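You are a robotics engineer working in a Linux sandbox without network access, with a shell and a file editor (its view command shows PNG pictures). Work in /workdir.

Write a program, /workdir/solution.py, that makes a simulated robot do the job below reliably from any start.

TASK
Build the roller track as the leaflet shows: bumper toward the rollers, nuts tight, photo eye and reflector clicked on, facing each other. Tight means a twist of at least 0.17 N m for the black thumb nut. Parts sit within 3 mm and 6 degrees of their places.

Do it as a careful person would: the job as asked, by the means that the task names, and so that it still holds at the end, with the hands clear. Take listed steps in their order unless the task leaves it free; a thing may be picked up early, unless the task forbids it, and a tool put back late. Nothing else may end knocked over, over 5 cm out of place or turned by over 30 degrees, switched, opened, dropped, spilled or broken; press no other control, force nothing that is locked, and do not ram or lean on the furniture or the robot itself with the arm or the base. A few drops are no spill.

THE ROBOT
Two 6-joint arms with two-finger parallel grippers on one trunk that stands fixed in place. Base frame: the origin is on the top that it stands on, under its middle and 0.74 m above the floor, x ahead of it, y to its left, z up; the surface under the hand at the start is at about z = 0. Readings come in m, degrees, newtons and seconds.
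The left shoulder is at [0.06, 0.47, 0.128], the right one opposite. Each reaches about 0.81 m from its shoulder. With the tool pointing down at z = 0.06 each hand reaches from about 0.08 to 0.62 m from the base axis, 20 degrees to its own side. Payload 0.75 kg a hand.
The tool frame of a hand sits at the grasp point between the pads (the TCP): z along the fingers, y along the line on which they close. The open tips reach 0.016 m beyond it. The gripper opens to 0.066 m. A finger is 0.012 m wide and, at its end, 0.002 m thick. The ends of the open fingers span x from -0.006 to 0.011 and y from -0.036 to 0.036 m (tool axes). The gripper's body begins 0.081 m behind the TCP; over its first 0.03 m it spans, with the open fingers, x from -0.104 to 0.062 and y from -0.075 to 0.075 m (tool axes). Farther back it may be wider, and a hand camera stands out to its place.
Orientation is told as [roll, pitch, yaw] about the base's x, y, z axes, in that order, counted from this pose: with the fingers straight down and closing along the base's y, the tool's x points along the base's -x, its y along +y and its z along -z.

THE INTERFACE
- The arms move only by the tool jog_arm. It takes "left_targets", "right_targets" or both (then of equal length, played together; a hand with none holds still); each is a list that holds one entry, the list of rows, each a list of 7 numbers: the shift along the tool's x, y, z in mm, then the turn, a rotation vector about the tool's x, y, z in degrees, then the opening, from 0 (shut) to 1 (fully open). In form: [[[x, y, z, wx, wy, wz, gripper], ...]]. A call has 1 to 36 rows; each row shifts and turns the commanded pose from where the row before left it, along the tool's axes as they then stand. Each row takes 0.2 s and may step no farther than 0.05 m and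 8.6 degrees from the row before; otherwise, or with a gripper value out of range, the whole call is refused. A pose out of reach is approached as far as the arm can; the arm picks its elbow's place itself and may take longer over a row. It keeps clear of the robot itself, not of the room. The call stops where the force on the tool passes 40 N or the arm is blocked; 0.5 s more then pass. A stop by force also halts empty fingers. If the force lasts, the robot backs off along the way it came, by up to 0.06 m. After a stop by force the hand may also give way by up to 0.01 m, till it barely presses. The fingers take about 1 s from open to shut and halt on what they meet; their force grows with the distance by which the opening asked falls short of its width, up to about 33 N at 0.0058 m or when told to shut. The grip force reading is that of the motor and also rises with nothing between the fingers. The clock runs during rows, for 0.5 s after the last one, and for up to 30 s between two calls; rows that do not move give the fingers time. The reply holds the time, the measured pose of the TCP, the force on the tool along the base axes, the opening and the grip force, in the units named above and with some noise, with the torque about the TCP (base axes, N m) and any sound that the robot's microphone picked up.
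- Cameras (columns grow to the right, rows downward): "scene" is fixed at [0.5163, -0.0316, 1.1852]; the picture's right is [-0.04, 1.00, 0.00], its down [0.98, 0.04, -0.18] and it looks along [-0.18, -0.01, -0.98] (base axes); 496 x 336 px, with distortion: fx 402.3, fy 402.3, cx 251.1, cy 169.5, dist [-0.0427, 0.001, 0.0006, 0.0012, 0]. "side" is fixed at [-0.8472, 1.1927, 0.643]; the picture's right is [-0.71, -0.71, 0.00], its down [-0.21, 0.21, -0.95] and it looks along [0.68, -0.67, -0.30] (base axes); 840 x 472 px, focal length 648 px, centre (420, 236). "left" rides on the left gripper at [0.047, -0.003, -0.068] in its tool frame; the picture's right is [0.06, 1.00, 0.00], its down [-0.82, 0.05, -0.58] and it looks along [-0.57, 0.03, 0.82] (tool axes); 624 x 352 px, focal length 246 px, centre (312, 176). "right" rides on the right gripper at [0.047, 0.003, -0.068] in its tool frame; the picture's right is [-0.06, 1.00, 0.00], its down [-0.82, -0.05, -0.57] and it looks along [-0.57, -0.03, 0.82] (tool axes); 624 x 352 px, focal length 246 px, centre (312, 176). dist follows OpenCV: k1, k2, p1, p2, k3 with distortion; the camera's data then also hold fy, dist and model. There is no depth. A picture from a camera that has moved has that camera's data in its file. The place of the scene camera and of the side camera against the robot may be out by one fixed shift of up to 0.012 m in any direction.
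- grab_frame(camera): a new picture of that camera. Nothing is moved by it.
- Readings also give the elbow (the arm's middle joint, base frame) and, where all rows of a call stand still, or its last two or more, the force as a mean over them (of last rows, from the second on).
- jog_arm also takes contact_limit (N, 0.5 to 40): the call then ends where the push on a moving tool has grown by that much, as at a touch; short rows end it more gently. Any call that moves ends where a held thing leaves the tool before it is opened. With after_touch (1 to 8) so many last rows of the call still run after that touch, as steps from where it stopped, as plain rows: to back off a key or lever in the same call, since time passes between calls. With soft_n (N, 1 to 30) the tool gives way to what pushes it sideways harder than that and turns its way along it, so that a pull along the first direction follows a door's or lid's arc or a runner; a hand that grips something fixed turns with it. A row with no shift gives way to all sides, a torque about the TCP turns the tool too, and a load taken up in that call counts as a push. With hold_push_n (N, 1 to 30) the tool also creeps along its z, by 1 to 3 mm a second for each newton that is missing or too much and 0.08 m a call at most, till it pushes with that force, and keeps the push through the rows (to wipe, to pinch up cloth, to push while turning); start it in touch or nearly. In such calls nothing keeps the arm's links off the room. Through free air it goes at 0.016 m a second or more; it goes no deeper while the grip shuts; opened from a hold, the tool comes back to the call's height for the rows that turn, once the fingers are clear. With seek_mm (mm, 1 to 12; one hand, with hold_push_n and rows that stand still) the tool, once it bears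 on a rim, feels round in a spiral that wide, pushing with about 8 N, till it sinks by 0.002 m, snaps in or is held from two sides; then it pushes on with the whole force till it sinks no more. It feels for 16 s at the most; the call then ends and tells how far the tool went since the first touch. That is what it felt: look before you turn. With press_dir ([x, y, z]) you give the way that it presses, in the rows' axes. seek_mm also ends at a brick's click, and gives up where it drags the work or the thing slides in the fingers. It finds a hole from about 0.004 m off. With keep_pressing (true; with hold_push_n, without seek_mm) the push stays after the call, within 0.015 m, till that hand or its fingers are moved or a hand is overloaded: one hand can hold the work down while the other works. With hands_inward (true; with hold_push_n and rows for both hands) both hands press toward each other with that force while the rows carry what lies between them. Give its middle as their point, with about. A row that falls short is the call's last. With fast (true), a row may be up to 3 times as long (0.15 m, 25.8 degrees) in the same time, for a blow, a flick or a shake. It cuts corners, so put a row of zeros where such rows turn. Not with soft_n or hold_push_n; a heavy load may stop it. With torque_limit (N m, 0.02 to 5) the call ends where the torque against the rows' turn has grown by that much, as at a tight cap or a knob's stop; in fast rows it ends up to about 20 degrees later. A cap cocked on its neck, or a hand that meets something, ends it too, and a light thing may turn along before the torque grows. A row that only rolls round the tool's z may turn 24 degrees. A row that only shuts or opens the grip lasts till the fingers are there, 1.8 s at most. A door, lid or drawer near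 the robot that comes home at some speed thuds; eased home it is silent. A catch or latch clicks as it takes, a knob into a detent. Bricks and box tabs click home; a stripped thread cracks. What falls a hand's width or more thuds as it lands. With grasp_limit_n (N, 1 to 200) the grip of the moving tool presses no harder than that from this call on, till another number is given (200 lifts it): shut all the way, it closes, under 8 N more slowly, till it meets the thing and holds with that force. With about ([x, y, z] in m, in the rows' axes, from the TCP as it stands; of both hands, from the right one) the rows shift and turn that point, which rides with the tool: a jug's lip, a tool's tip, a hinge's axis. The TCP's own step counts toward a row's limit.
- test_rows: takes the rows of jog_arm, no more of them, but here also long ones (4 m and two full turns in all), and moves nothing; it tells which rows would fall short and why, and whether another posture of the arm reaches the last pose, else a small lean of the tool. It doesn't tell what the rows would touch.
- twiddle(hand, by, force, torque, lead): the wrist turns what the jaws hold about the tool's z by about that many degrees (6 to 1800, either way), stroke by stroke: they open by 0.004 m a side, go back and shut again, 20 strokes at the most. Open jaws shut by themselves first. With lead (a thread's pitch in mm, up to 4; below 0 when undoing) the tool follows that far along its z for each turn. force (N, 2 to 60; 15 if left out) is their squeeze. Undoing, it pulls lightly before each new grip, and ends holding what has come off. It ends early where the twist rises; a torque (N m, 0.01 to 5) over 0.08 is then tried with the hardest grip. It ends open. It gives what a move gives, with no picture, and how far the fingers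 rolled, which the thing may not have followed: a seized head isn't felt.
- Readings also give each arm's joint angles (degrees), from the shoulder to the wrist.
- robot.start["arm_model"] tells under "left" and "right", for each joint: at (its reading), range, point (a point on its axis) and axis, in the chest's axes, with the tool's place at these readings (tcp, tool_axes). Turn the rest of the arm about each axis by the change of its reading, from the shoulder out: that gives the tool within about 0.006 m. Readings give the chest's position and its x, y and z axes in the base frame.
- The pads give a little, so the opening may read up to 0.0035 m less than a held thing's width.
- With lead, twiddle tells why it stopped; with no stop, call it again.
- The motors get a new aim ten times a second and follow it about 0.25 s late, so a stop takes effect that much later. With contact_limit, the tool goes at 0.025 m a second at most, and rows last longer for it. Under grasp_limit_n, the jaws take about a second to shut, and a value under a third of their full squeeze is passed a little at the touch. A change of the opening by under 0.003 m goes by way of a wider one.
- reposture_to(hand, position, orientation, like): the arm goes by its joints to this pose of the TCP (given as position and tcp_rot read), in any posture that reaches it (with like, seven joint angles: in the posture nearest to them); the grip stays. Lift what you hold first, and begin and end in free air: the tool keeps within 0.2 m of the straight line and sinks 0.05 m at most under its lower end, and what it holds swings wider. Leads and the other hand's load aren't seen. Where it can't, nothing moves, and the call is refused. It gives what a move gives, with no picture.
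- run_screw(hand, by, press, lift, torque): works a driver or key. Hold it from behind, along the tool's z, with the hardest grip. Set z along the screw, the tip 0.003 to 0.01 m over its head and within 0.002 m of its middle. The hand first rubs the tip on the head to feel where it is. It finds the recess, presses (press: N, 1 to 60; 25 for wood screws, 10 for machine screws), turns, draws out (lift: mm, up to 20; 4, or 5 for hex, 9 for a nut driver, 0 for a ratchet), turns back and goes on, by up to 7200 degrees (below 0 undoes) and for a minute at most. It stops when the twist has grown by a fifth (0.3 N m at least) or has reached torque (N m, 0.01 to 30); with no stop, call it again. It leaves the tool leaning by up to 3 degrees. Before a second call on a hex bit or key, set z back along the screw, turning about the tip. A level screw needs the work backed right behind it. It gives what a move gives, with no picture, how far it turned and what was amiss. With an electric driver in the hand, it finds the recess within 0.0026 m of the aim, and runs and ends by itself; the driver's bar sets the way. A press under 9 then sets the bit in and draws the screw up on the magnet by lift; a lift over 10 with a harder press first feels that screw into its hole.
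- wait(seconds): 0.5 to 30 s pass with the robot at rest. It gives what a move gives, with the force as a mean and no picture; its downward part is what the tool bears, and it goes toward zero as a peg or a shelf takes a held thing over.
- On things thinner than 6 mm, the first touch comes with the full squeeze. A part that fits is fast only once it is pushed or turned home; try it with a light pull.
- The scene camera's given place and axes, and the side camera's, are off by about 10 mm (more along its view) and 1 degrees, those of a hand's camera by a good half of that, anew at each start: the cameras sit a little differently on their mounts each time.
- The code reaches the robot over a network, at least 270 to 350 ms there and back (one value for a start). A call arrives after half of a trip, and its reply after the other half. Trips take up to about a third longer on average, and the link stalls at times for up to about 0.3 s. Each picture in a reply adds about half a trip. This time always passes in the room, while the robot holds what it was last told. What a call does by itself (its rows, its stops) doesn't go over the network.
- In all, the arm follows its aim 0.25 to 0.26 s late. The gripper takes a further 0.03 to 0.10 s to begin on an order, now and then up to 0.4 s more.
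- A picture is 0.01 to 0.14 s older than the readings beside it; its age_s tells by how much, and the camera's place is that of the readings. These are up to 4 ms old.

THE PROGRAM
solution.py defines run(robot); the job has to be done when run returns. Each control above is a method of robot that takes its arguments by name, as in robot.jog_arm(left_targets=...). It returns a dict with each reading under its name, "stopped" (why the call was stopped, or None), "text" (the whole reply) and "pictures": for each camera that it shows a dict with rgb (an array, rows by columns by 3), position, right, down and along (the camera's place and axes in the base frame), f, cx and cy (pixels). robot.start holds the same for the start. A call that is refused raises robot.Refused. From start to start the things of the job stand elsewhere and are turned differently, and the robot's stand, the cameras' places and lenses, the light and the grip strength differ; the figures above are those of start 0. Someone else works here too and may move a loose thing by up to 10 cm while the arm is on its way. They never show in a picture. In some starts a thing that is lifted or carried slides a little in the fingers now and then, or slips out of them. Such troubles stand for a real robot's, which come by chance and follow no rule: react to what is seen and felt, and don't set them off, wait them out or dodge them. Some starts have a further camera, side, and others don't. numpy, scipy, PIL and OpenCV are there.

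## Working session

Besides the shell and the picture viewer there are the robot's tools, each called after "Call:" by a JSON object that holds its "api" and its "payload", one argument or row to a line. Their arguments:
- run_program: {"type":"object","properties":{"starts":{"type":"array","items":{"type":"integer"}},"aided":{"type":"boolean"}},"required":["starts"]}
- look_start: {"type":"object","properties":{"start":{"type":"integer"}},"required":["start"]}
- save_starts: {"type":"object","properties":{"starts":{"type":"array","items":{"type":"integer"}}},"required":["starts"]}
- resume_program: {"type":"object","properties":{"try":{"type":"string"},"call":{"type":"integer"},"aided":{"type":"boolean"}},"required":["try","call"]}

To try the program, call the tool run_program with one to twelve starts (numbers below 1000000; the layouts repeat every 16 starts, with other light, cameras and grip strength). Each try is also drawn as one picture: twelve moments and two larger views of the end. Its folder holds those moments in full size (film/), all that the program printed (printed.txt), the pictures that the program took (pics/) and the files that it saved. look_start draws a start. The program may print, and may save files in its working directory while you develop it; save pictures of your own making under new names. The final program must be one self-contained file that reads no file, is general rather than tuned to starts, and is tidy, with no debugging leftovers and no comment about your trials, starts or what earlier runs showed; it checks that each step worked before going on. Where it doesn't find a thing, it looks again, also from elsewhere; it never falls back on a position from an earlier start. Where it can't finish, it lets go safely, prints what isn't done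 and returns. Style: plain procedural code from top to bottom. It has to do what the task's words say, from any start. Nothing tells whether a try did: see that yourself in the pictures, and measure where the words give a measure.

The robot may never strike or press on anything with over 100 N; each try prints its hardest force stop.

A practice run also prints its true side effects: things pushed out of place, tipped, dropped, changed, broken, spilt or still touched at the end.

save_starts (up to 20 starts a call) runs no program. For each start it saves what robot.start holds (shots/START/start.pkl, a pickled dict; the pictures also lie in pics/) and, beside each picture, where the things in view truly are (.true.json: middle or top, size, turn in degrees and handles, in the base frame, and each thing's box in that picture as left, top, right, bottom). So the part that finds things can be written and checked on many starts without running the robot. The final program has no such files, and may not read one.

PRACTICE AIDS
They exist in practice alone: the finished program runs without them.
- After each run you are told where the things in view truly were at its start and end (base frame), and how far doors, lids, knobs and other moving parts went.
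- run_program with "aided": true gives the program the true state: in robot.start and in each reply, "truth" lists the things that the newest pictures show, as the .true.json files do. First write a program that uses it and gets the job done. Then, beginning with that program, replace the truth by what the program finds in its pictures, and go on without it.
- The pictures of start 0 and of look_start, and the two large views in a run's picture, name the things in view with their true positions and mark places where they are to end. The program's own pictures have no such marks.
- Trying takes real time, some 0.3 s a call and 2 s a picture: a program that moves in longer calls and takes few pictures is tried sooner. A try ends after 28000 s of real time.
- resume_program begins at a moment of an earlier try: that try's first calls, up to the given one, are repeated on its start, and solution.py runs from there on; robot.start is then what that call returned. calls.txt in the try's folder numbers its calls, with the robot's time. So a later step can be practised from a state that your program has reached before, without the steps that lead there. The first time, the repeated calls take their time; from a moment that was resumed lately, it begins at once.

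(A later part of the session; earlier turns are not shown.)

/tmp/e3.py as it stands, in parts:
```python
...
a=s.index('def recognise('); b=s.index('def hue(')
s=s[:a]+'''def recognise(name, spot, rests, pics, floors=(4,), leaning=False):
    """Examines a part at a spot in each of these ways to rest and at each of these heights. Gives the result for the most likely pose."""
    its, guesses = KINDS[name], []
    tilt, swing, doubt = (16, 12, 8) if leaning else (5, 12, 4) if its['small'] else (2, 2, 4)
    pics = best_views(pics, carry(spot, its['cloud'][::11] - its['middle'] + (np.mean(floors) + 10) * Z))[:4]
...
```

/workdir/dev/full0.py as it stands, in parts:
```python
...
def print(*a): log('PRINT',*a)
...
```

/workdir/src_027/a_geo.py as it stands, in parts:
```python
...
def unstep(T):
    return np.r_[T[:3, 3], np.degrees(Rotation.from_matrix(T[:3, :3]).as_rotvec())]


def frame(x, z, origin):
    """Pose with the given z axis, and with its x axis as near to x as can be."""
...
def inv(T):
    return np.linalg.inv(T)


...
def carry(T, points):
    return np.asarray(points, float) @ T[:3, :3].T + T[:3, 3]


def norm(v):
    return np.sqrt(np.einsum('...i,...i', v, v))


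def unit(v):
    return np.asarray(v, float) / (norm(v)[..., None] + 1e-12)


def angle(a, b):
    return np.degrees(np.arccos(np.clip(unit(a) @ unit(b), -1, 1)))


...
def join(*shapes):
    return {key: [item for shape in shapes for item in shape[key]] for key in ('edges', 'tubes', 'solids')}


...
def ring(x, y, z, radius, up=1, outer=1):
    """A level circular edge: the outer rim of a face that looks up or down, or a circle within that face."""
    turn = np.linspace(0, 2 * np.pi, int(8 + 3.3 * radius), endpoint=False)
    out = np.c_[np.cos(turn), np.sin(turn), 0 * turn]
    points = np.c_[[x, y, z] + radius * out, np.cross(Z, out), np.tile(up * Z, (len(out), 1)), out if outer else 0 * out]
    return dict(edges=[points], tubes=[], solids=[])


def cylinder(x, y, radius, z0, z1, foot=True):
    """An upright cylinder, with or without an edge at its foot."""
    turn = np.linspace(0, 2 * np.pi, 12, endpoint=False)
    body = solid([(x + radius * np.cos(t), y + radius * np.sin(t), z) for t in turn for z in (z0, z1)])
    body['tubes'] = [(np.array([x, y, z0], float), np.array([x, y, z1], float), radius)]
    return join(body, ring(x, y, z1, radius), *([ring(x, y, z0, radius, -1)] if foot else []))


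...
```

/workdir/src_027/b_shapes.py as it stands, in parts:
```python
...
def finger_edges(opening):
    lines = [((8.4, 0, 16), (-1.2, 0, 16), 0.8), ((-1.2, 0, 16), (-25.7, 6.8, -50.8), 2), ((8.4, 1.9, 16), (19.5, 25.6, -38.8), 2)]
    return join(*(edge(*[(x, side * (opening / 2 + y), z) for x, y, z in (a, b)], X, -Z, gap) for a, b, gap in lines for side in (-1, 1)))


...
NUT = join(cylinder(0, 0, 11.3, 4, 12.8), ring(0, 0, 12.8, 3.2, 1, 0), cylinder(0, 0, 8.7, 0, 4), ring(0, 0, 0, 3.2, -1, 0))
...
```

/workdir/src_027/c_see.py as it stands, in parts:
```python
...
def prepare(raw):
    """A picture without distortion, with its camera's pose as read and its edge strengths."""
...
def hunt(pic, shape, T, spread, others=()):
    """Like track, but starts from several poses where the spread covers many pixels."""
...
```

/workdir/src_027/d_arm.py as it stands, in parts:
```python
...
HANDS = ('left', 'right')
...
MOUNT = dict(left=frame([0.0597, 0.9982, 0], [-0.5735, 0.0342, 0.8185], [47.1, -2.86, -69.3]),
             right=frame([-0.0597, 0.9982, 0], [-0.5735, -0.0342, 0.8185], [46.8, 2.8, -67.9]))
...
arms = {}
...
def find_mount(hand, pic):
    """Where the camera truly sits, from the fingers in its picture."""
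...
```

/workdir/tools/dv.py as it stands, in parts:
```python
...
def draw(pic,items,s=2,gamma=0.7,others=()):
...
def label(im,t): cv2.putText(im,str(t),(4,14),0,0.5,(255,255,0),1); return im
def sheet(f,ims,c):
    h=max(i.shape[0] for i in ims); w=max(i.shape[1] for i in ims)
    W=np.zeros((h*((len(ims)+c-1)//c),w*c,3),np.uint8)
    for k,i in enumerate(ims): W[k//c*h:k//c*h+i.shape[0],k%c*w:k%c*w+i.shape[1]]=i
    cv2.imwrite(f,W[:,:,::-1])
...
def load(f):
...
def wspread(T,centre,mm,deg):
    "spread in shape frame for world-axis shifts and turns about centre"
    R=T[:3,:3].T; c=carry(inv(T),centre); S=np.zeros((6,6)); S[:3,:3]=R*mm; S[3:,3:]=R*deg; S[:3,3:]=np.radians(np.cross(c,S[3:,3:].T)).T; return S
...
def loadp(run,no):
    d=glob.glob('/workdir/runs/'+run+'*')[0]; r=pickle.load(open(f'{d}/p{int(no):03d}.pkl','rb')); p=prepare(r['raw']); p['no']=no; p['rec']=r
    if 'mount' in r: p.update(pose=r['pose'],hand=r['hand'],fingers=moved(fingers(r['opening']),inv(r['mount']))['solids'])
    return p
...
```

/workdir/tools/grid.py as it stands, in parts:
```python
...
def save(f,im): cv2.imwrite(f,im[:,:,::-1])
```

View /workdir/v/a.png

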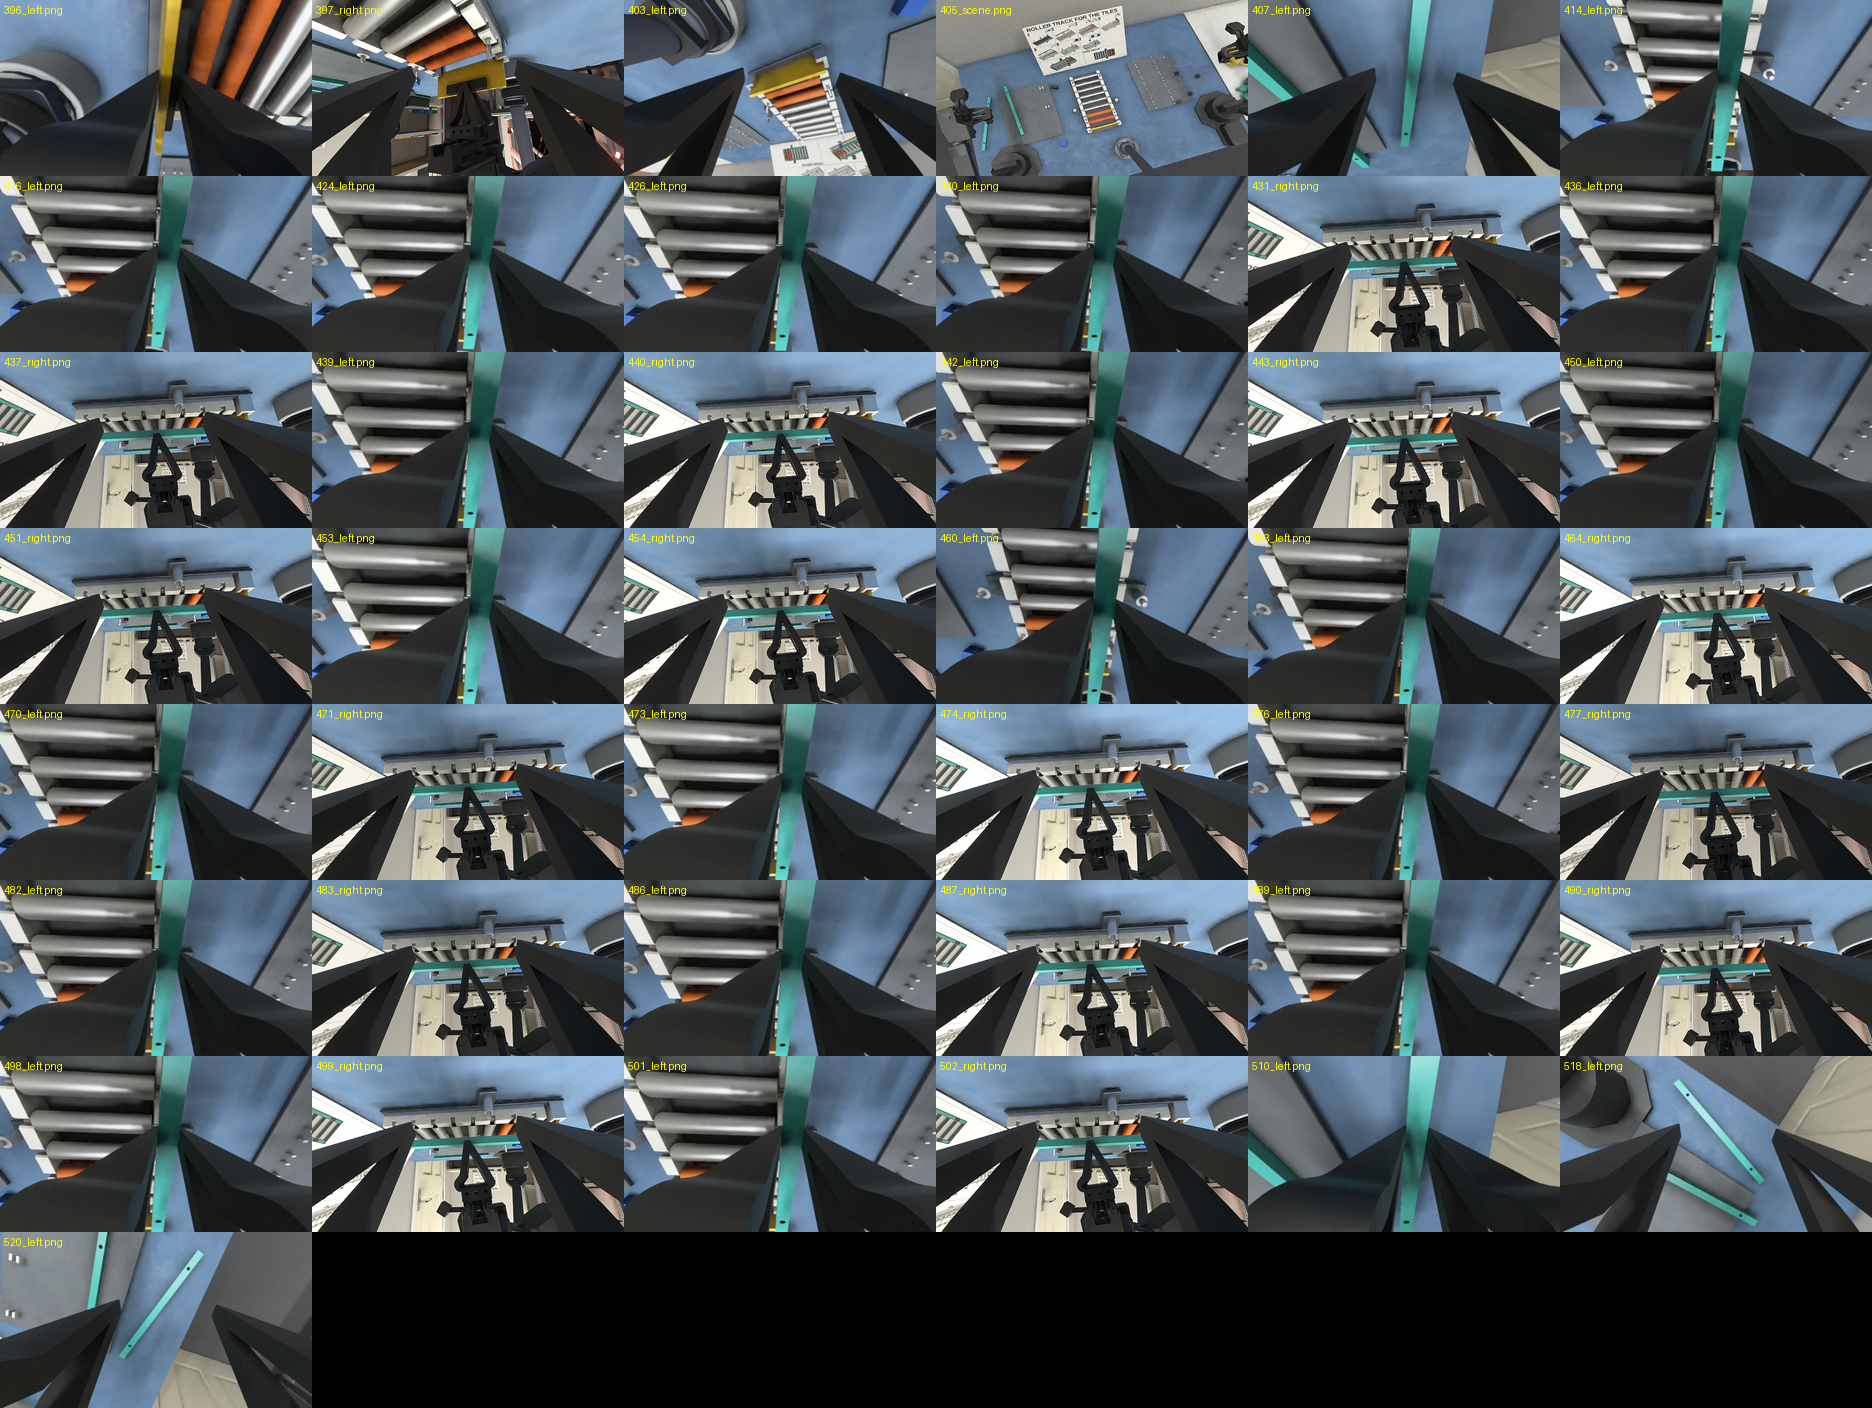

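```bash
cd /workdir; python - <<'EOF'
from PIL import Image, ImageDraw
ns=['414_left','424_left','439_left','440_right','473_left','474_right']
S=Image.new('RGB',(2*936,3*528))
for i,n in enumerate(ns):
    im=Image.open(f'runs/027_start146/pics/{n}.png').convert('RGB').resize((936,528),Image.BICUBIC)
    ImageDraw.Draw(im).text((4,4),n,fill=(255,255,0)); S.paste(im,(936*(i%2),528*(i//2)))
S.save('v/a.png')
EOF
cat runs/027_start146/pics/440_right.json | head -40; cat dev/full.py
```

```text
{"position": [0.2857, -0.23, 0.1441], "right": [-0.995, 0.0699, 0.0716], "down": [0.086, 0.2324, 0.9688], "along": [0.0511, 0.9701, -0.2372], "f": 246.2, "cx": 312.0, "cy": 176.0, "age_s": 0.08}_S['limit']=3300
def print(*a): log('PRINT',*a)
_persist=persist
def persist(what,*a):
    log('=====',what,f'cpu {time.process_time():.0f}')
    try: r=_persist(what,*a)
    except Exception as e:
        if 'dev time' in str(e): raise
        log('CRASH',traceback.format_exc()); r=False
    _S['step']=_S.get('step',0)+1
    if not r:
        log('FAILED',what); _S['fails']=_S.get('fails',0)+1
        if _S['fails']>2 or 'bed' in what or 'strip' in what: return False
        _persist('clear',lambda:(draw_back(),stand_clear()))
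    checkpoint(f"{_S['step']:02d}"); return True
run=dev(run)
```

View /workdir/v/a.png

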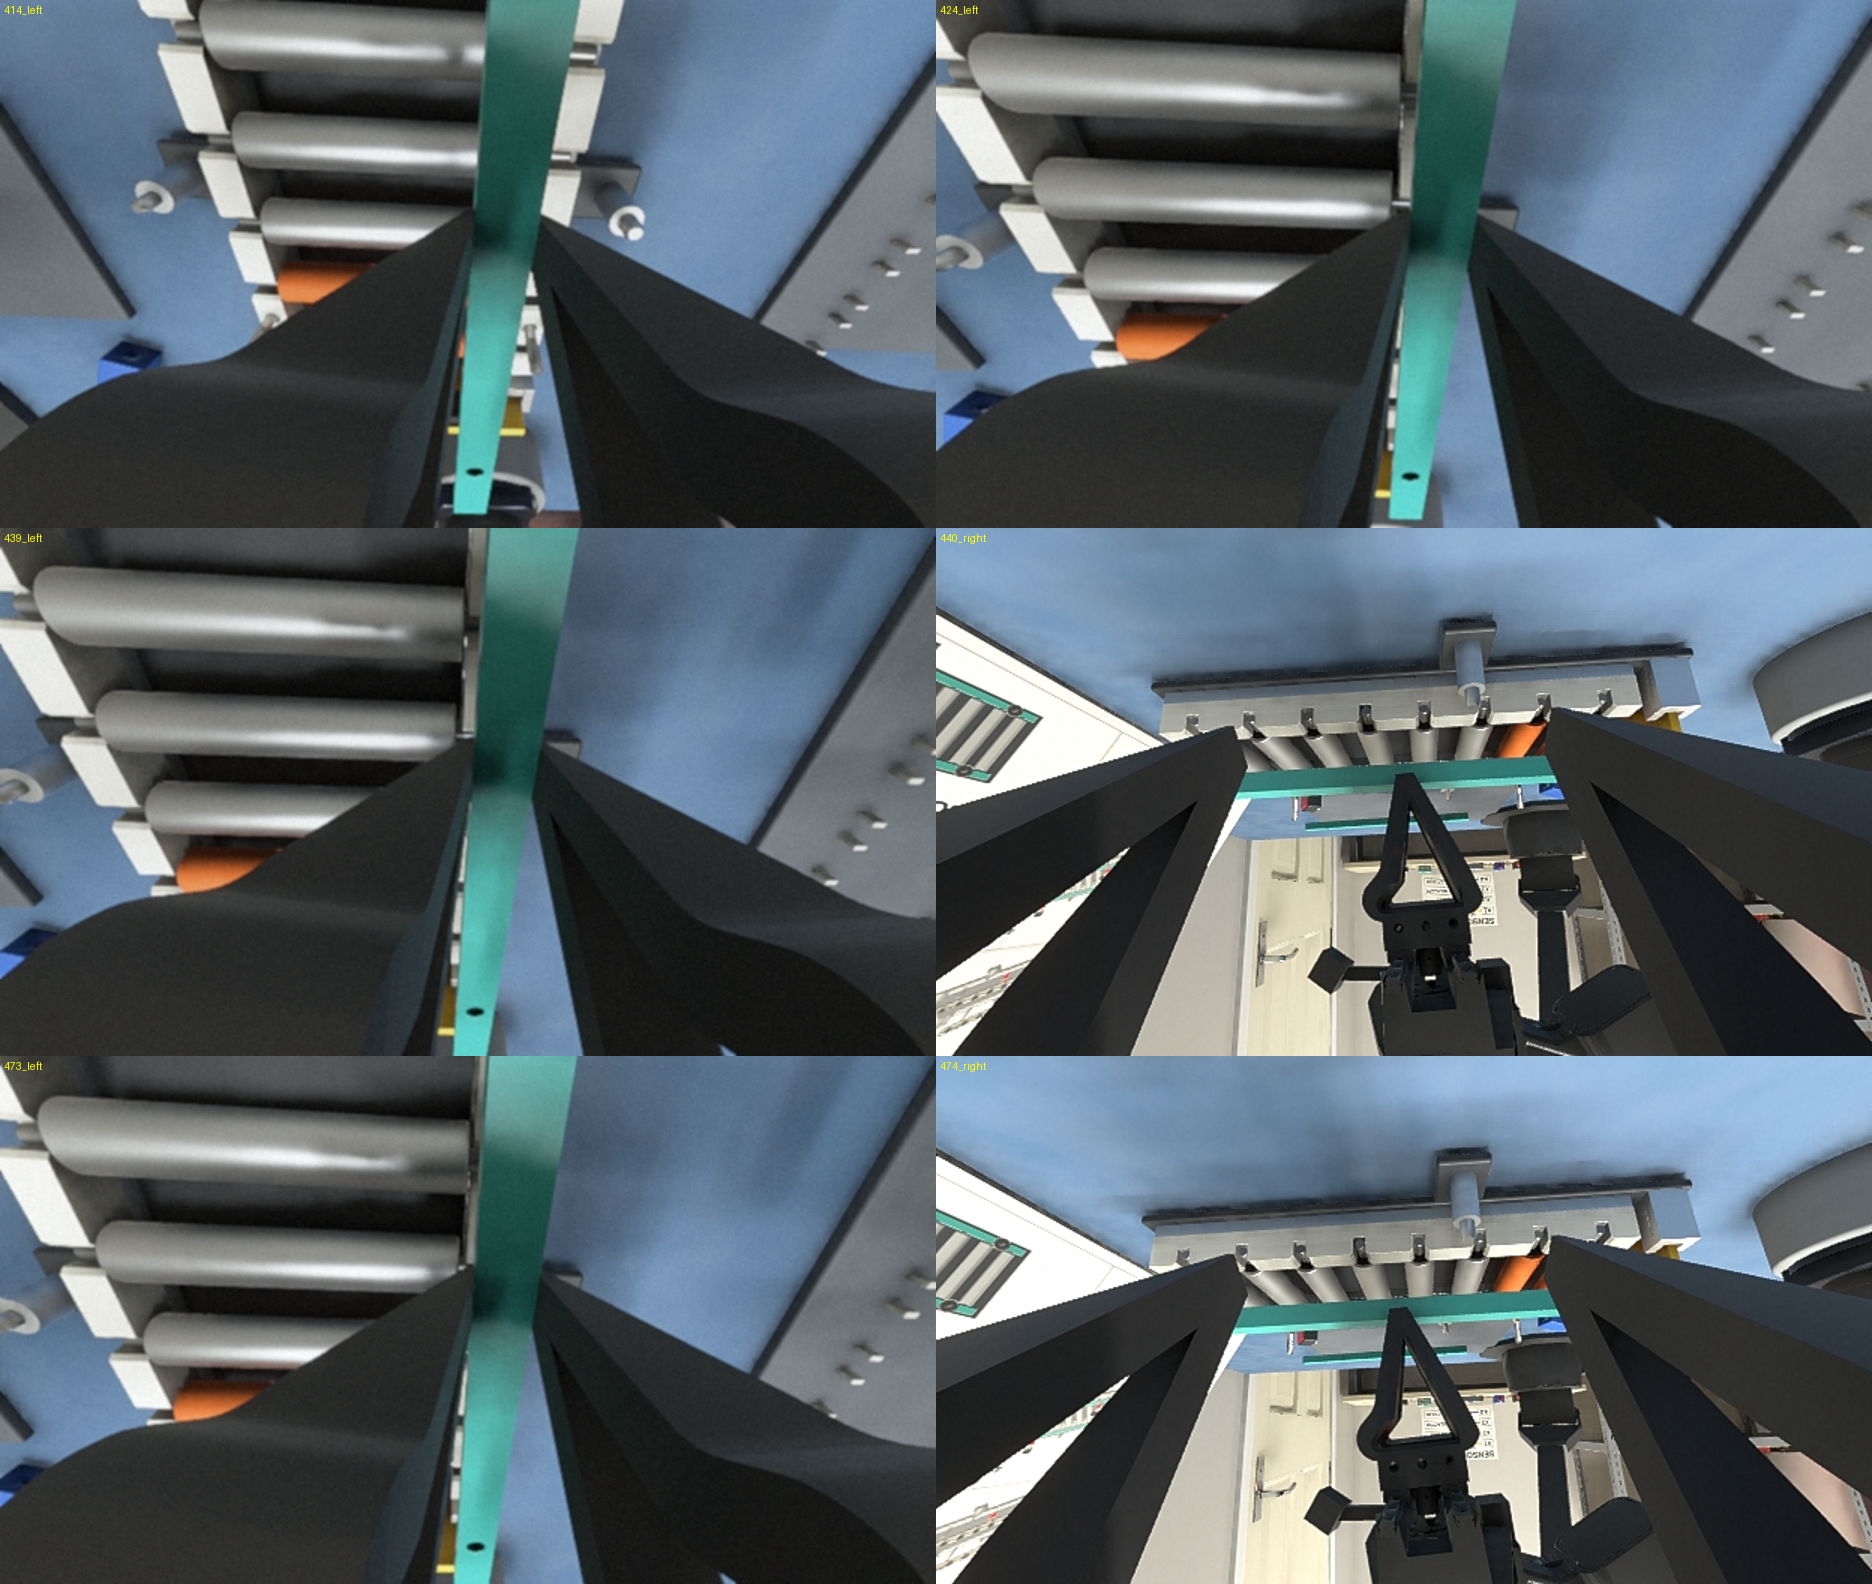

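```bash
cd /workdir; grep -n "find_mount" -B12 -A12 src/g_find.py | sed -n 1,90p; cat > dev/mounts.py <<'EOF'
exec(open('/workdir/tools/dv.py').read())
from PIL import Image
def raw(f):
    j=json.load(open(f[:-4]+'.json')); j['rgb']=np.array(Image.open(f).convert('RGB')); return j
ims=[]
for d in sorted(glob.glob('/workdir/runs/'+sys.argv[1])):
    for h in HANDS:
        fs=sorted(glob.glob(d+f'/pics/*_{h}.png'),key=lambda p:int(os.path.basename(p).split('_')[0]))
        out=[]
        for f in fs[:3]:
            p=prepare(raw(f)); arms[h]=dict(opening=65.9); m=find_mount(h,p); out.append(f"m{m:.2f} {unstep(inv(MOUNT[h])@arms[h]['mount']).round(1)}")
        print(os.path.basename(d),h,' | '.join(out))
        p['pose']=arms[h]['mount']; p['fingers']=(); ims.append(label(draw(p,[(finger_edges(65.9),np.eye(4))],1.5),d[-8:]+h))
sheet('/workdir/v/a.png',ims[:6],2)
EOF
python dev/mounts.py '027_start*'; python dev/mounts.py '027_start14[56]' > /dev/null
```

```text
132-    """How a camera renders the table, which is the bluest of the large things around the bed."""
133-    tint = np.vstack([raw_tints(pic)[::4, ::4].reshape(-1, 3) for pic in pics])
134-    return np.median(tint[np.argsort(tint[:, 1] - tint[:, 0])][len(tint) * 70 // 100:len(tint) * 95 // 100], axis=0)
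135-
136-
137-def calibrate():
138-    """Learns the cameras' mounts and colours, the places of the leaflet and the bed, and how the arms' readings err."""
139-    pictures = world['robot'].start['pictures']
140-    far = prepare(pictures['scene'])
141-    world['leaflet'] = on_table(far, spot_leaflet(far)['pose'])
142-    world['fixtures'] = fixtures()
143-    for hand in HANDS:
144:        if find_mount(hand, prepare(pictures[hand])) < 0.7:
145-            park(hand)
146:            find_mount(hand, look(hand))
147-    world['scene_error'] = find_bed('right')
148-    for hand, side in (('right', -1), ('left', 1)):
149-        pics = (look_at(hand, world['bed'][:3, 3] + (x, 40 * side, 0), 230, aside * side) for x, aside in ((0, 10), (50, -60), (-40, 80)))
150-        pics = [pic for pic in pics if pic and sight_bed(pic)['match'] > 0.4]
151-        if len(pics) < 2:
152-            raise Setback(f'the {hand} camera does not make out the bed')
153-        arms[hand]['table'] = table_tint(pics)
154-    world['leaflet'] = shifted(world['leaflet'], world['scene_error'])
155-    world['fixtures'] = fixtures()
156-
157-
158-def survey(aside):
027_start137 left m0.89 [-8.7 -4.6  5.1 -0.4  0.1  0. ] | m0.87 [-8.8 -4.6  5.  -0.4  0.2  0. ] | m0.89 [-8.8 -4.6  5.  -0.4  0.2  0. ]
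027_start137 right m0.90 [ 1.7 -4.1 -4.1  0.6 -0.3 -0.3] | m0.89 [ 1.8 -4.1 -3.9  0.6 -0.4 -0.3] | m0.90 [ 1.7 -4.1 -4.1  0.6 -0.3 -0.3]
027_start138 left m0.91 [ 4.9  6.3  0.3 -0.1  0.1  0.6] | m0.86 [ 4.8  6.4  0.3 -0.1  0.2  0.6] | m0.78 [ 4.9  6.4  0.2 -0.   0.1  0.5]
027_start138 right m0.92 [-2.9  1.8 -8.   0.2 -0.1  0.7] | m0.87 [-2.7  1.7 -7.9  0.2 -0.3  0.6] | m0.88 [-2.8  1.8 -8.   0.2 -0.2  0.6]
027_start139 left m0.88 [-2.6  1.7  2.3 -0.2  0.2  0.2] | m0.89 [-2.8  1.6  2.3 -0.2  0.3  0.2] | m0.89 [-2.7  1.6  2.3 -0.2  0.2  0.2]
027_start139 right m0.95 [-5.4 -1.3 10.9  0.1 -0.2  0.2] | m0.89 [-5.3 -1.4 10.9  0.  -0.2  0.2] | m0.91 [-5.3 -1.3 10.8  0.1 -0.2  0.2]
027_start140 left m0.90 [ 7.8 -2.6 -4.2 -0.1  0.4 -0.6] | m0.88 [ 7.7 -2.6 -4.3 -0.   0.5 -0.6] | m0.87 [ 7.8 -2.6 -4.3 -0.1  0.4 -0.6]
027_start140 right m0.94 [-6.8 -1.  -2.6  0.3 -0.1  0.3] | m0.89 [-6.8 -0.9 -2.6  0.3 -0.1  0.3] | m0.90 [-6.8 -0.9 -2.6  0.3 -0.1  0.3]
027_start141 left m0.87 [ 3.7 -7.5 -5.9  0.4 -0.2  0.1] | m0.86 [ 3.6 -7.5 -6.1  0.4 -0.2  0.1] | m0.86 [ 3.7 -7.5 -6.1  0.4 -0.2  0.1]
027_start141 right m0.93 [ 7.  -1.8  2.1  0.3 -0.5  0.1] | m0.85 [ 7.1 -1.8  2.1  0.3 -0.5  0.1] | m0.88 [ 7.1 -1.7  2.   0.3 -0.5  0.1]
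027_start142 left m0.91 [ 4.4  0.4 -3.   0.   0.1 -0.4] | m0.91 [ 4.3  0.4 -3.  -0.   0.1 -0.4] | m0.90 [ 4.4  0.4 -3.  -0.   0.1 -0.4]
027_start142 right m0.91 [-5.5  3.  -6.1  0.3 -0.1 -0.1] | m0.89 [-5.4  3.  -6.1  0.3 -0.1 -0.1] | m0.89 [-5.2  3.  -6.2  0.2 -0.2 -0.1]
027_start143 left m0.88 [-2.7 -1.8  7.8 -0.3  0.4 -0.6] | m0.88 [-2.8 -1.8  7.8 -0.2  0.4 -0.6] | m0.91 [-2.7 -1.8  7.8 -0.3  0.4 -0.6]
027_start143 right m0.92 [-0.6 -0.7 -3.3  0.6 -0.3  0. ] | m0.91 [-0.5 -0.7 -3.2  0.6 -0.3  0. ] | m0.88 [-0.6 -0.7 -3.4  0.6 -0.3  0. ]
027_start144 left m0.89 [  5.3  -0.1 -11.4  -0.3   0.3   0.1] | m0.87 [  5.2  -0.1 -11.4  -0.3   0.4   0.1] | m0.86 [  5.2  -0.  -11.5  -0.3   0.4   0.1]
027_start144 right m0.93 [-0.2 -4.7  5.3  0.2  0.1  0.1] | m0.89 [-0.  -4.6  5.3  0.3  0.   0.1] | m0.92 [-0.  -4.6  5.3  0.2  0.   0.1]
027_start145 left m0.89 [ 0.6  3.  -1.5 -0.5  0.2 -0. ] | m0.93 [ 0.5  2.9 -1.4 -0.5  0.3  0. ] | m0.90 [ 0.5  2.9 -1.5 -0.5  0.3  0. ]
027_start145 right m0.90 [  4.3  -7.3 -14.3   0.4  -0.4   0.3] | m0.82 [  4.3  -7.3 -14.2   0.4  -0.4   0.3] | m0.86 [  4.3  -7.2 -14.4   0.4  -0.4   0.3]
027_start146 left m0.81 [-7.5 -6.2  8.1 -0.6 -0.2  0.1] | m0.90 [-7.6 -6.2  8.2 -0.6 -0.2  0.1] | m0.91 [-7.8 -6.2  8.2 -0.6 -0.1  0.1]
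027_start146 right m0.93 [ 2.7 -1.1 14.5  0.1 -0.2 -0. ] | m0.88 [ 2.8 -1.1 14.5  0.1 -0.2 -0. ] | m0.87 [ 2.8 -1.1 14.5  0.1 -0.3 -0. ]
027_start147 left m0.91 [-3.6 -3.3 -0.8  0.2  0.3 -0.5] | m0.87 [-3.9 -3.4 -0.7  0.1  0.5 -0.5] | m0.90 [-3.6 -3.3 -0.8  0.1  0.3 -0.5]
027_start147 right m0.94 [ 0.   6.9 -0.5  0.2  0.1 -0.5] | m0.92 [ 0.1  6.9 -0.6  0.1  0.1 -0.5] | m0.90 [ 0.1  7.  -0.6  0.2  0.1 -0.6]
027_start148 left m0.88 [-2.8 -2.4  5.6 -0.1 -0.1 -0.4] | m0.88 [-3.  -2.4  5.6 -0.1  0.  -0.4] | m0.90 [-2.8 -2.4  5.6 -0.2 -0.  -0.4]
027_start148 right m0.94 [-0.9  0.1 -2.3 -0.1 -0.7  0.1] | m0.87 [-0.9  0.1 -2.3 -0.1 -0.7  0.2] | m0.84 [-0.8  0.1 -2.4 -0.2 -0.8  0.1]
```

View /workdir/v/a.png

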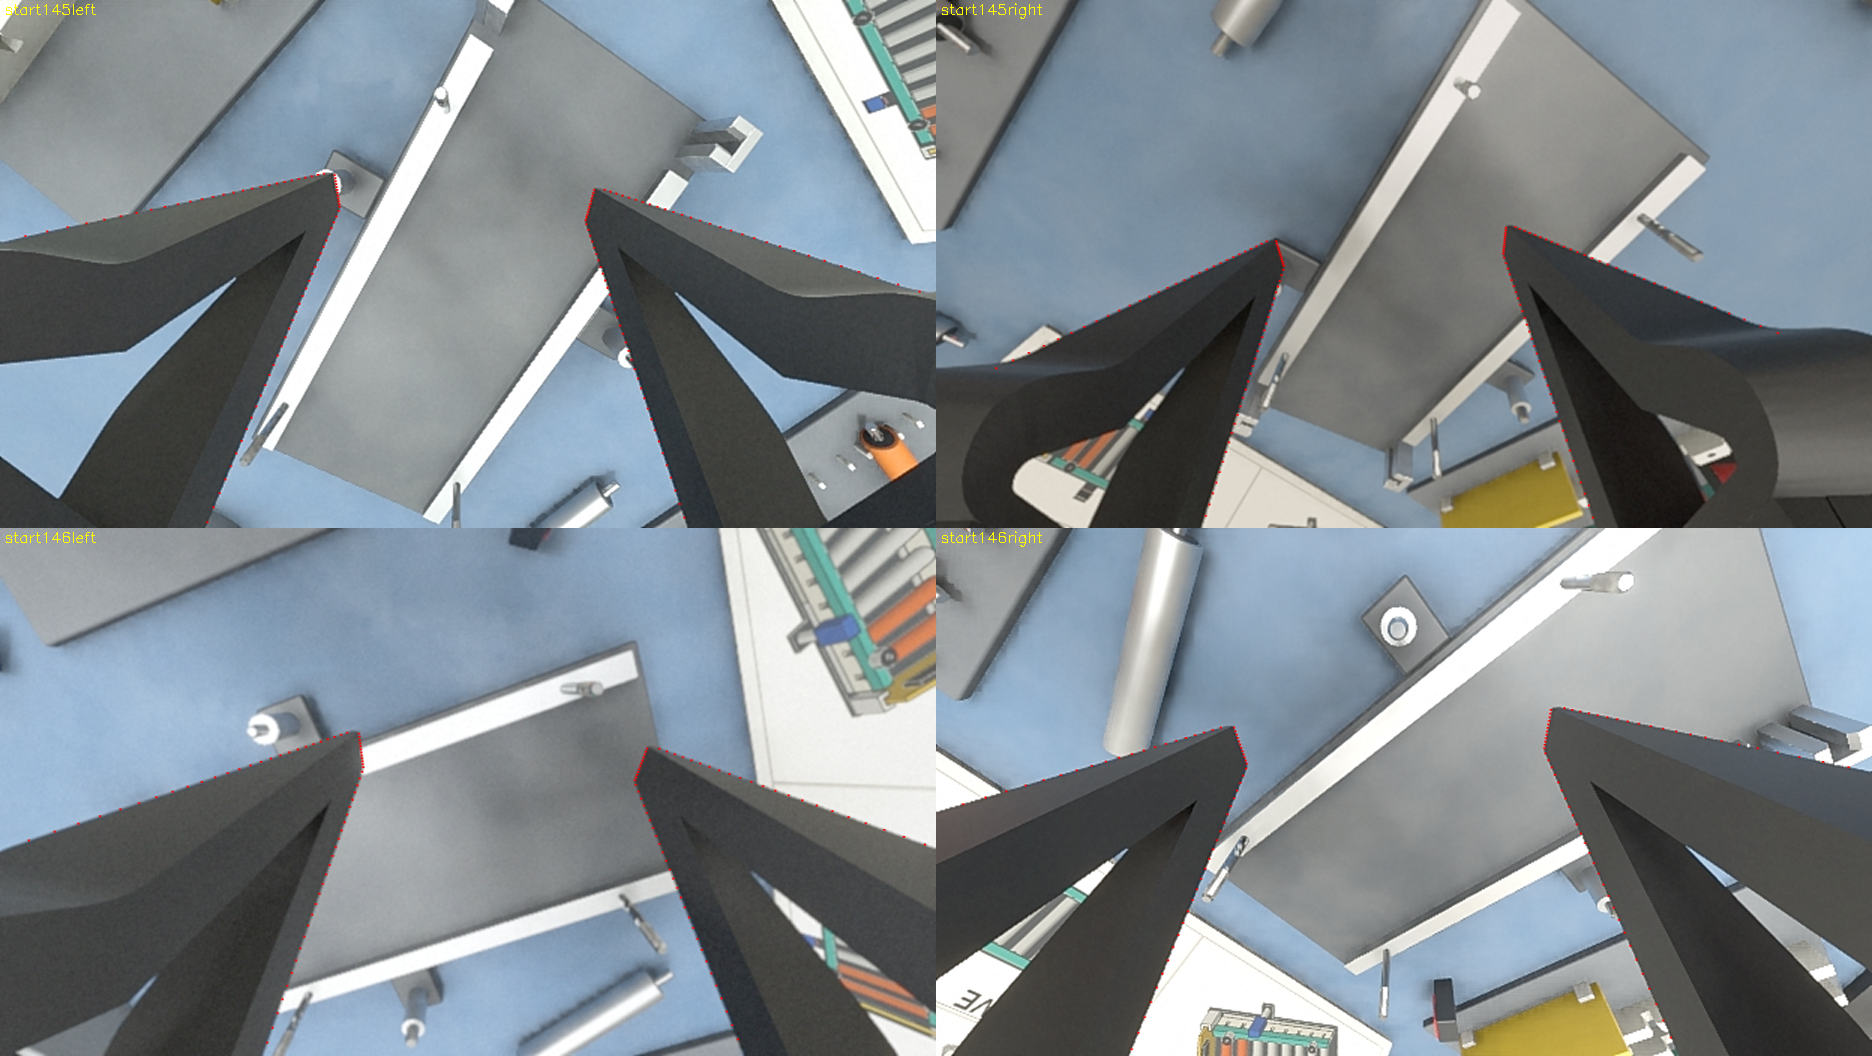

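```bash
cd /workdir; cat > dev/nuttop2.py <<'EOF'
exec(open('/workdir/tools/dv.py').read())
def nut(r): return join(cylinder(0, 0, r, 4, 12.8), ring(0, 0, 12.8, 3.2, 1, 0), cylinder(0, 0, 8.7, 0, 4), ring(0, 0, 0, 3.2, -1, 0))
M={'11.3':NUT,'10.8':nut(10.8)}
rows=[]
for d in sorted(glob.glob('/workdir/runs/02[456]_start*')):
    for f in sorted(glob.glob(d+'/p[0-9]*.pkl')):
        r=pickle.load(open(f,'rb'))
        fs=[x for x in r['fits'] if x['name']=='NUT']
        if not fs or not any(x['name']=='BED' for x in r['fits']): continue
        T=r['pose']@fs[0]['prior']; a=angle(carry(inv(T),r['pose'][:3,3]),Z)
        if a>19 or fs[0]['match']<.3: continue
        p=loadp(os.path.basename(d),r['no']); T=r['pose']@fs[0]['view']; c=carry(T,(0,0,13)); los=unit(c-p['pose'][:3,3]); out=[]; P=r['pose']@fs[0]['prior']
        for name,S in M.items():
            sp=wspread(T,c,np.ones(3)*.7,np.ones(3)*1); sp[:3,:3]=T[:3,:3].T@np.c_[frame(X,los,0*Z)[:3,:3]*[.7,.7,5]]
            fit=hunt(p,S,T,sp); out.append(f"{name} {fit['match']:.2f} {fit['pose'][2,3]-P[2,3]:+5.1f}")
        rows.append((r['opening']<26,a,f"{os.path.basename(d)} {r['no']} open {r['opening']:.0f} dist {norm(c-p['pose'][:3,3]):.0f} "+' | '.join(out)))
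for k,(h,a,t) in enumerate(sorted(rows)):
    if not h or k%3==0: print(f'{a:4.1f}',t)
EOF
python dev/nuttop2.py
```

```text
 0.9 026_start125 190 open 39 dist 133 11.3 0.69  -5.2 | 10.8 0.74  +0.4
 0.9 025_start111 188 open 39 dist 132 11.3 0.61  +1.8 | 10.8 0.66  +0.7
 1.4 025_start118 140 open 39 dist 123 11.3 0.58  -1.6 | 10.8 0.68  +0.9
 1.4 026_start119 200 open 40 dist 134 11.3 0.60  -3.0 | 10.8 0.59  +1.4
 1.5 026_start130 206 open 39 dist 122 11.3 0.64  -3.5 | 10.8 0.70  +1.1
 1.7 025_start116 173 open 39 dist 140 11.3 0.65  -3.7 | 10.8 0.71  +2.1
 1.8 026_start119 216 open 39 dist 135 11.3 0.62  +2.4 | 10.8 0.61  +7.6
 1.9 025_start120 160 open 39 dist 140 11.3 0.64  -2.7 | 10.8 0.70  +1.3
 2.7 025_start114 190 open 39 dist 143 11.3 0.40  -2.4 | 10.8 0.38  +2.6
 3.0 025_start120 176 open 40 dist 144 11.3 0.64  -3.7 | 10.8 0.65  +1.9
 3.6 026_start121 197 open 39 dist 117 11.3 0.63  -3.6 | 10.8 0.65  +6.7
 4.6 026_start123 183 open 40 dist 147 11.3 0.69  -3.0 | 10.8 0.66  +2.4
 5.4 026_start130 147 open 66 dist 174 11.3 0.64  +3.7 | 10.8 0.61  +8.9
 6.2 026_start136 185 open 39 dist 143 11.3 0.75  -5.0 | 10.8 0.81  +0.8
 6.2 026_start136 203 open 66 dist 189 11.3 0.64  -2.1 | 10.8 0.70  +0.3
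 6.2 026_start122 183 open 39 dist 126 11.3 0.62  -2.8 | 10.8 0.65  +2.2
 6.2 026_start136 186 open 66 dist 186 11.3 0.67  -1.1 | 10.8 0.65  +5.0
 6.7 025_start115 176 open 66 dist 191 11.3 0.67  -1.3 | 10.8 0.66  +2.8
 7.0 026_start124 221 open 40 dist 133 11.3 0.83  -4.5 | 10.8 0.85  +1.2
 7.0 025_start113 201 open 39 dist 126 11.3 0.54  +2.9 | 10.8 0.54  +7.8
 7.2 026_start124 203 open 39 dist 128 11.3 0.58  -1.0 | 10.8 0.63  +1.2
 7.5 026_start124 223 open 66 dist 182 11.3 0.70  -6.7 | 10.8 0.76  -0.1
 7.6 025_start117 168 open 39 dist 131 11.3 0.68  -3.8 | 10.8 0.69  +0.2
 7.6 026_start133 166 open 39 dist 140 11.3 0.61  -2.9 | 10.8 0.61  +2.4
 7.8 025_start118 196 open 39 dist 122 11.3 0.55  -1.4 | 10.8 0.53  +3.1
 7.8 025_start117 169 open 66 dist 182 11.3 0.69  -4.1 | 10.8 0.71  +1.4
 7.8 026_start124 222 open 66 dist 183 11.3 0.80  -6.6 | 10.8 0.81  -0.1
 8.0 025_start112 151 open 40 dist 134 11.3 0.59  -3.9 | 10.8 0.61  +1.1
 8.2 025_start111 171 open 39 dist 136 11.3 0.67  -3.0 | 10.8 0.68  +1.8
 8.6 025_start111 139 open 66 dist 189 11.3 0.71  -5.0 | 10.8 0.69  +1.2
 8.6 026_start130 146 open 39 dist 123 11.3 0.65  -5.2 | 10.8 0.64  -0.8
 9.0 026_start121 146 open 66 dist 169 11.3 0.54  -2.7 | 10.8 0.59  -0.6
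 9.4 026_start121 144 open 39 dist 117 11.3 0.70  -3.1 | 10.8 0.72  +1.4
 9.4 026_start121 145 open 66 dist 170 11.3 0.71  -3.8 | 10.8 0.69  +2.3
 9.5 025_start110 148 open 39 dist 139 11.3 0.68  -2.9 | 10.8 0.71  +2.6
10.0 025_start111 138 open 39 dist 133 11.3 0.58  -2.7 | 10.8 0.55  +1.6
10.0 025_start116 156 open 39 dist 140 11.3 0.61  +0.0 | 10.8 0.59  +4.8
10.3 026_start128 139 open 39 dist 134 11.3 0.60  -2.7 | 10.8 0.56  +0.9
10.4 025_start115 175 open 40 dist 145 11.3 0.65  -2.7 | 10.8 0.65  +2.9
10.6 026_start133 187 open 40 dist 141 11.3 0.62  -3.1 | 10.8 0.62  +2.2
11.0 025_start114 134 open 39 dist 143 11.3 0.45  -2.5 | 10.8 0.43  +0.9
12.1 026_start122 151 open 39 dist 126 11.3 0.58  +0.8 | 10.8 0.58  +5.4
15.3 025_start112 200 open 39 dist 129 11.3 0.57  -1.4 | 10.8 0.55  +5.4
15.3 026_start123 166 open 39 dist 140 11.3 0.61  -1.0 | 10.8 0.58  +4.6
15.4 025_start117 148 open 40 dist 131 11.3 0.64  -2.7 | 10.8 0.59  +1.9
15.8 025_start118 176 open 40 dist 121 11.3 0.59  +0.9 | 10.8 0.58  +5.4
16.1 026_start124 168 open 39 dist 131 11.3 0.63  -3.9 | 10.8 0.63  +0.9
16.2 025_start112 168 open 40 dist 129 11.3 0.54  -3.0 | 10.8 0.57  +1.3
16.2 026_start123 150 open 40 dist 145 11.3 0.63  -2.1 | 10.8 0.65  +2.9
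16.3 026_start133 150 open 40 dist 141 11.3 0.62  -1.8 | 10.8 0.65  +3.8
16.3 026_start128 172 open 39 dist 135 11.3 0.64  +1.0 | 10.8 0.63  +5.9
16.4 026_start125 192 open 40 dist 101 11.3 0.55  -1.2 | 10.8 0.56  +2.1
17.0 026_start130 185 open 39 dist 120 11.3 0.62  +1.1 | 10.8 0.61  +5.2
17.1 025_start113 153 open 40 dist 108 11.3 0.44  +1.0 | 10.8 0.43  +4.7
17.1 025_start110 182 open 40 dist 138 11.3 0.57  +1.3 | 10.8 0.53  +4.0
17.1 025_start116 191 open 39 dist 140 11.3 0.53  -0.4 | 10.8 0.53  +3.8
17.2 025_start110 198 open 40 dist 136 11.3 0.64  +1.2 | 10.8 0.61  +5.9
17.4 025_start114 158 open 40 dist 110 11.3 0.53  +1.8 | 10.8 0.50  +5.7
17.4 025_start114 191 open 40 dist 109 11.3 0.55  +2.0 | 10.8 0.54  +4.3
17.5 025_start110 166 open 40 dist 137 11.3 0.54  +2.0 | 10.8 0.52  +5.7
17.5 025_start114 174 open 39 dist 142 11.3 0.60  +1.6 | 10.8 0.60  +6.7
17.5 026_start124 230 open 40 dist 136 11.3 0.48  +1.0 | 10.8 0.48  +6.0
17.5 025_start113 169 open 39 dist 127 11.3 0.60  -2.5 | 10.8 0.60  +2.0
17.6 026_start121 163 open 39 dist 119 11.3 0.54  -1.9 | 10.8 0.50  +3.4
17.8 026_start128 156 open 40 dist 133 11.3 0.54  -2.4 | 10.8 0.53  +1.3
18.0 025_start118 152 open 40 dist 100 11.3 0.45  +1.2 | 10.8 0.43  +5.0
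18.1 025_start114 175 open 39 dist 106 11.3 0.45  +1.8 | 10.8 0.44  +6.0
18.2 025_start113 185 open 39 dist 128 11.3 0.65  +0.5 | 10.8 0.62  +5.0
18.2 026_start125 174 open 40 dist 101 11.3 0.54  -2.0 | 10.8 0.54  +1.3
18.5 025_start118 141 open 40 dist 103 11.3 0.55  +2.3 | 10.8 0.52  +5.8
18.5 026_start128 188 open 39 dist 133 11.3 0.54  -0.0 | 10.8 0.56  +5.0
18.6 026_start121 198 open 40 dist 108 11.3 0.52  +1.5 | 10.8 0.52  +3.3
18.6 026_start125 173 open 40 dist 134 11.3 0.60  -1.4 | 10.8 0.62  +2.1
18.6 026_start125 155 open 39 dist 134 11.3 0.57  -0.1 | 10.8 0.54  +4.0
18.7 025_start110 199 open 40 dist 112 11.3 0.52  +2.2 | 10.8 0.53  +4.4
18.7 025_start115 152 open 40 dist 138 11.3 0.53  +0.0 | 10.8 0.52  +4.3
18.9 026_start130 148 open 40 dist 101 11.3 0.55  +2.4 | 10.8 0.51  +5.7
18.9 025_start112 152 open 40 dist 115 11.3 0.59  -2.8 | 10.8 0.61  +1.6
19.0 026_start124 188 open 39 dist 112 11.3 0.59  +3.1 | 10.8 0.55  +7.0
 1.7 025_start111 169 open 23 dist 91 11.3 0.70  -1.6 | 10.8 0.70  +2.1
 2.5 026_start136 183 open 23 dist 96 11.3 0.80  +0.2 | 10.8 0.87  +4.4
 3.5 026_start122 181 open 23 dist 83 11.3 0.63  +1.1 | 10.8 0.62  +4.4
 3.5 026_start119 213 open 23 dist 92 11.3 0.61  -2.2 | 10.8 0.65  +1.6
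 3.7 026_start133 183 open 23 dist 93 11.3 0.73  +0.5 | 10.8 0.72  +4.3
 5.0 025_start120 175 open 22 dist 94 11.3 0.72  -0.1 | 10.8 0.78  +4.3
 5.9 026_start123 180 open 23 dist 97 11.3 0.65  -0.6 | 10.8 0.68  +2.4
 6.3 025_start115 168 open 21 dist 95 11.3 0.79  -0.3 | 10.8 0.83  +3.9
 6.3 025_start120 159 open 23 dist 96 11.3 0.72  -0.3 | 10.8 0.72  +3.2
 6.3 026_start119 198 open 22 dist 89 11.3 0.67  +1.0 | 10.8 0.69  +4.6
 7.1 026_start119 214 open 23 dist 93 11.3 0.68  +0.9 | 10.8 0.72  +4.7
 7.7 026_start125 188 open 22 dist 89 11.3 0.76  +0.5 | 10.8 0.85  +4.4
 7.7 025_start111 186 open 21 dist 89 11.3 0.64  -0.3 | 10.8 0.69  +3.1
 8.1 025_start116 171 open 22 dist 92 11.3 0.70  -1.7 | 10.8 0.77  +2.0
 8.6 025_start118 137 open 23 dist 78 11.3 0.51  +1.3 | 10.8 0.56  +4.1
 8.7 026_start130 204 open 23 dist 78 11.3 0.81  +1.0 | 10.8 0.82  +4.1
 8.9 025_start118 173 open 21 dist 79 11.3 0.77  +1.3 | 10.8 0.82  +4.5
 9.2 026_start121 195 open 22 dist 72 11.3 0.73  -1.0 | 10.8 0.74  +1.9
 9.4 025_start114 189 open 21 dist 98 11.3 0.65  -0.4 | 10.8 0.69  +3.8
10.1 026_start130 182 open 22 dist 78 11.3 0.77  -0.1 | 10.8 0.82  +3.2
10.6 025_start120 157 open 23 dist 92 11.3 0.61  -3.8 | 10.8 0.59  -0.4
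11.0 026_start128 171 open 21 dist 88 11.3 0.70  +0.0 | 10.8 0.78  +3.6
11.1 025_start110 179 open 22 dist 93 11.3 0.69  +0.5 | 10.8 0.70  +4.1
11.8 025_start110 195 open 22 dist 93 11.3 0.76  +0.9 | 10.8 0.81  +4.8
11.8 025_start114 173 open 21 dist 99 11.3 0.56  -0.1 | 10.8 0.61  +3.8
12.3 025_start113 182 open 23 dist 84 11.3 0.70  +0.1 | 10.8 0.71  +3.3
12.7 026_start125 172 open 22 dist 90 11.3 0.71  +0.2 | 10.8 0.75  +3.8
13.3 025_start117 183 open 22 dist 84 11.3 0.63  -1.5 | 10.8 0.66  +1.7
13.9 026_start121 180 open 22 dist 73 11.3 0.73  -0.1 | 10.8 0.73  +2.9
13.9 025_start112 183 open 22 dist 84 11.3 0.65  +0.7 | 10.8 0.73  +3.9
14.3 025_start112 147 open 23 dist 83 11.3 0.46  +2.9 | 10.8 0.46  +5.3
14.4 026_start133 164 open 23 dist 93 11.3 0.61  -1.0 | 10.8 0.59  +2.4
14.5 025_start113 200 open 23 dist 81 11.3 0.44  -1.9 | 10.8 0.46  +4.4
14.9 025_start117 166 open 23 dist 83 11.3 0.57  -0.5 | 10.8 0.58  +2.6
15.0 026_start124 220 open 23 dist 85 11.3 0.65  -0.5 | 10.8 0.73  +2.8
15.7 026_start124 201 open 22 dist 83 11.3 0.38  +2.3 | 10.8 0.42  +5.2
15.8 026_start133 206 open 21 dist 80 11.3 0.64  -0.1 | 10.8 0.76  +3.1
16.2 025_start115 190 open 23 dist 96 11.3 0.55  -0.6 | 10.8 0.48  +1.9
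17.1 025_start110 147 open 22 dist 92 11.3 0.65  +0.2 | 10.8 0.66  +3.7
17.5 025_start117 203 open 21 dist 81 11.3 0.58  -0.4 | 10.8 0.56  +2.3
17.5 025_start111 135 open 21 dist 90 11.3 0.63  +0.6 | 10.8 0.61  +3.7
17.5 025_start116 155 open 23 dist 93 11.3 0.54  -0.9 | 10.8 0.54  +2.8
17.8 026_start121 143 open 23 dist 72 11.3 0.69  +0.1 | 10.8 0.69  +3.0
17.8 026_start130 144 open 23 dist 78 11.3 0.44  +1.0 | 10.8 0.45  +3.6
18.1 025_start118 194 open 21 dist 75 11.3 0.43  -0.0 | 10.8 0.46  +3.0
```

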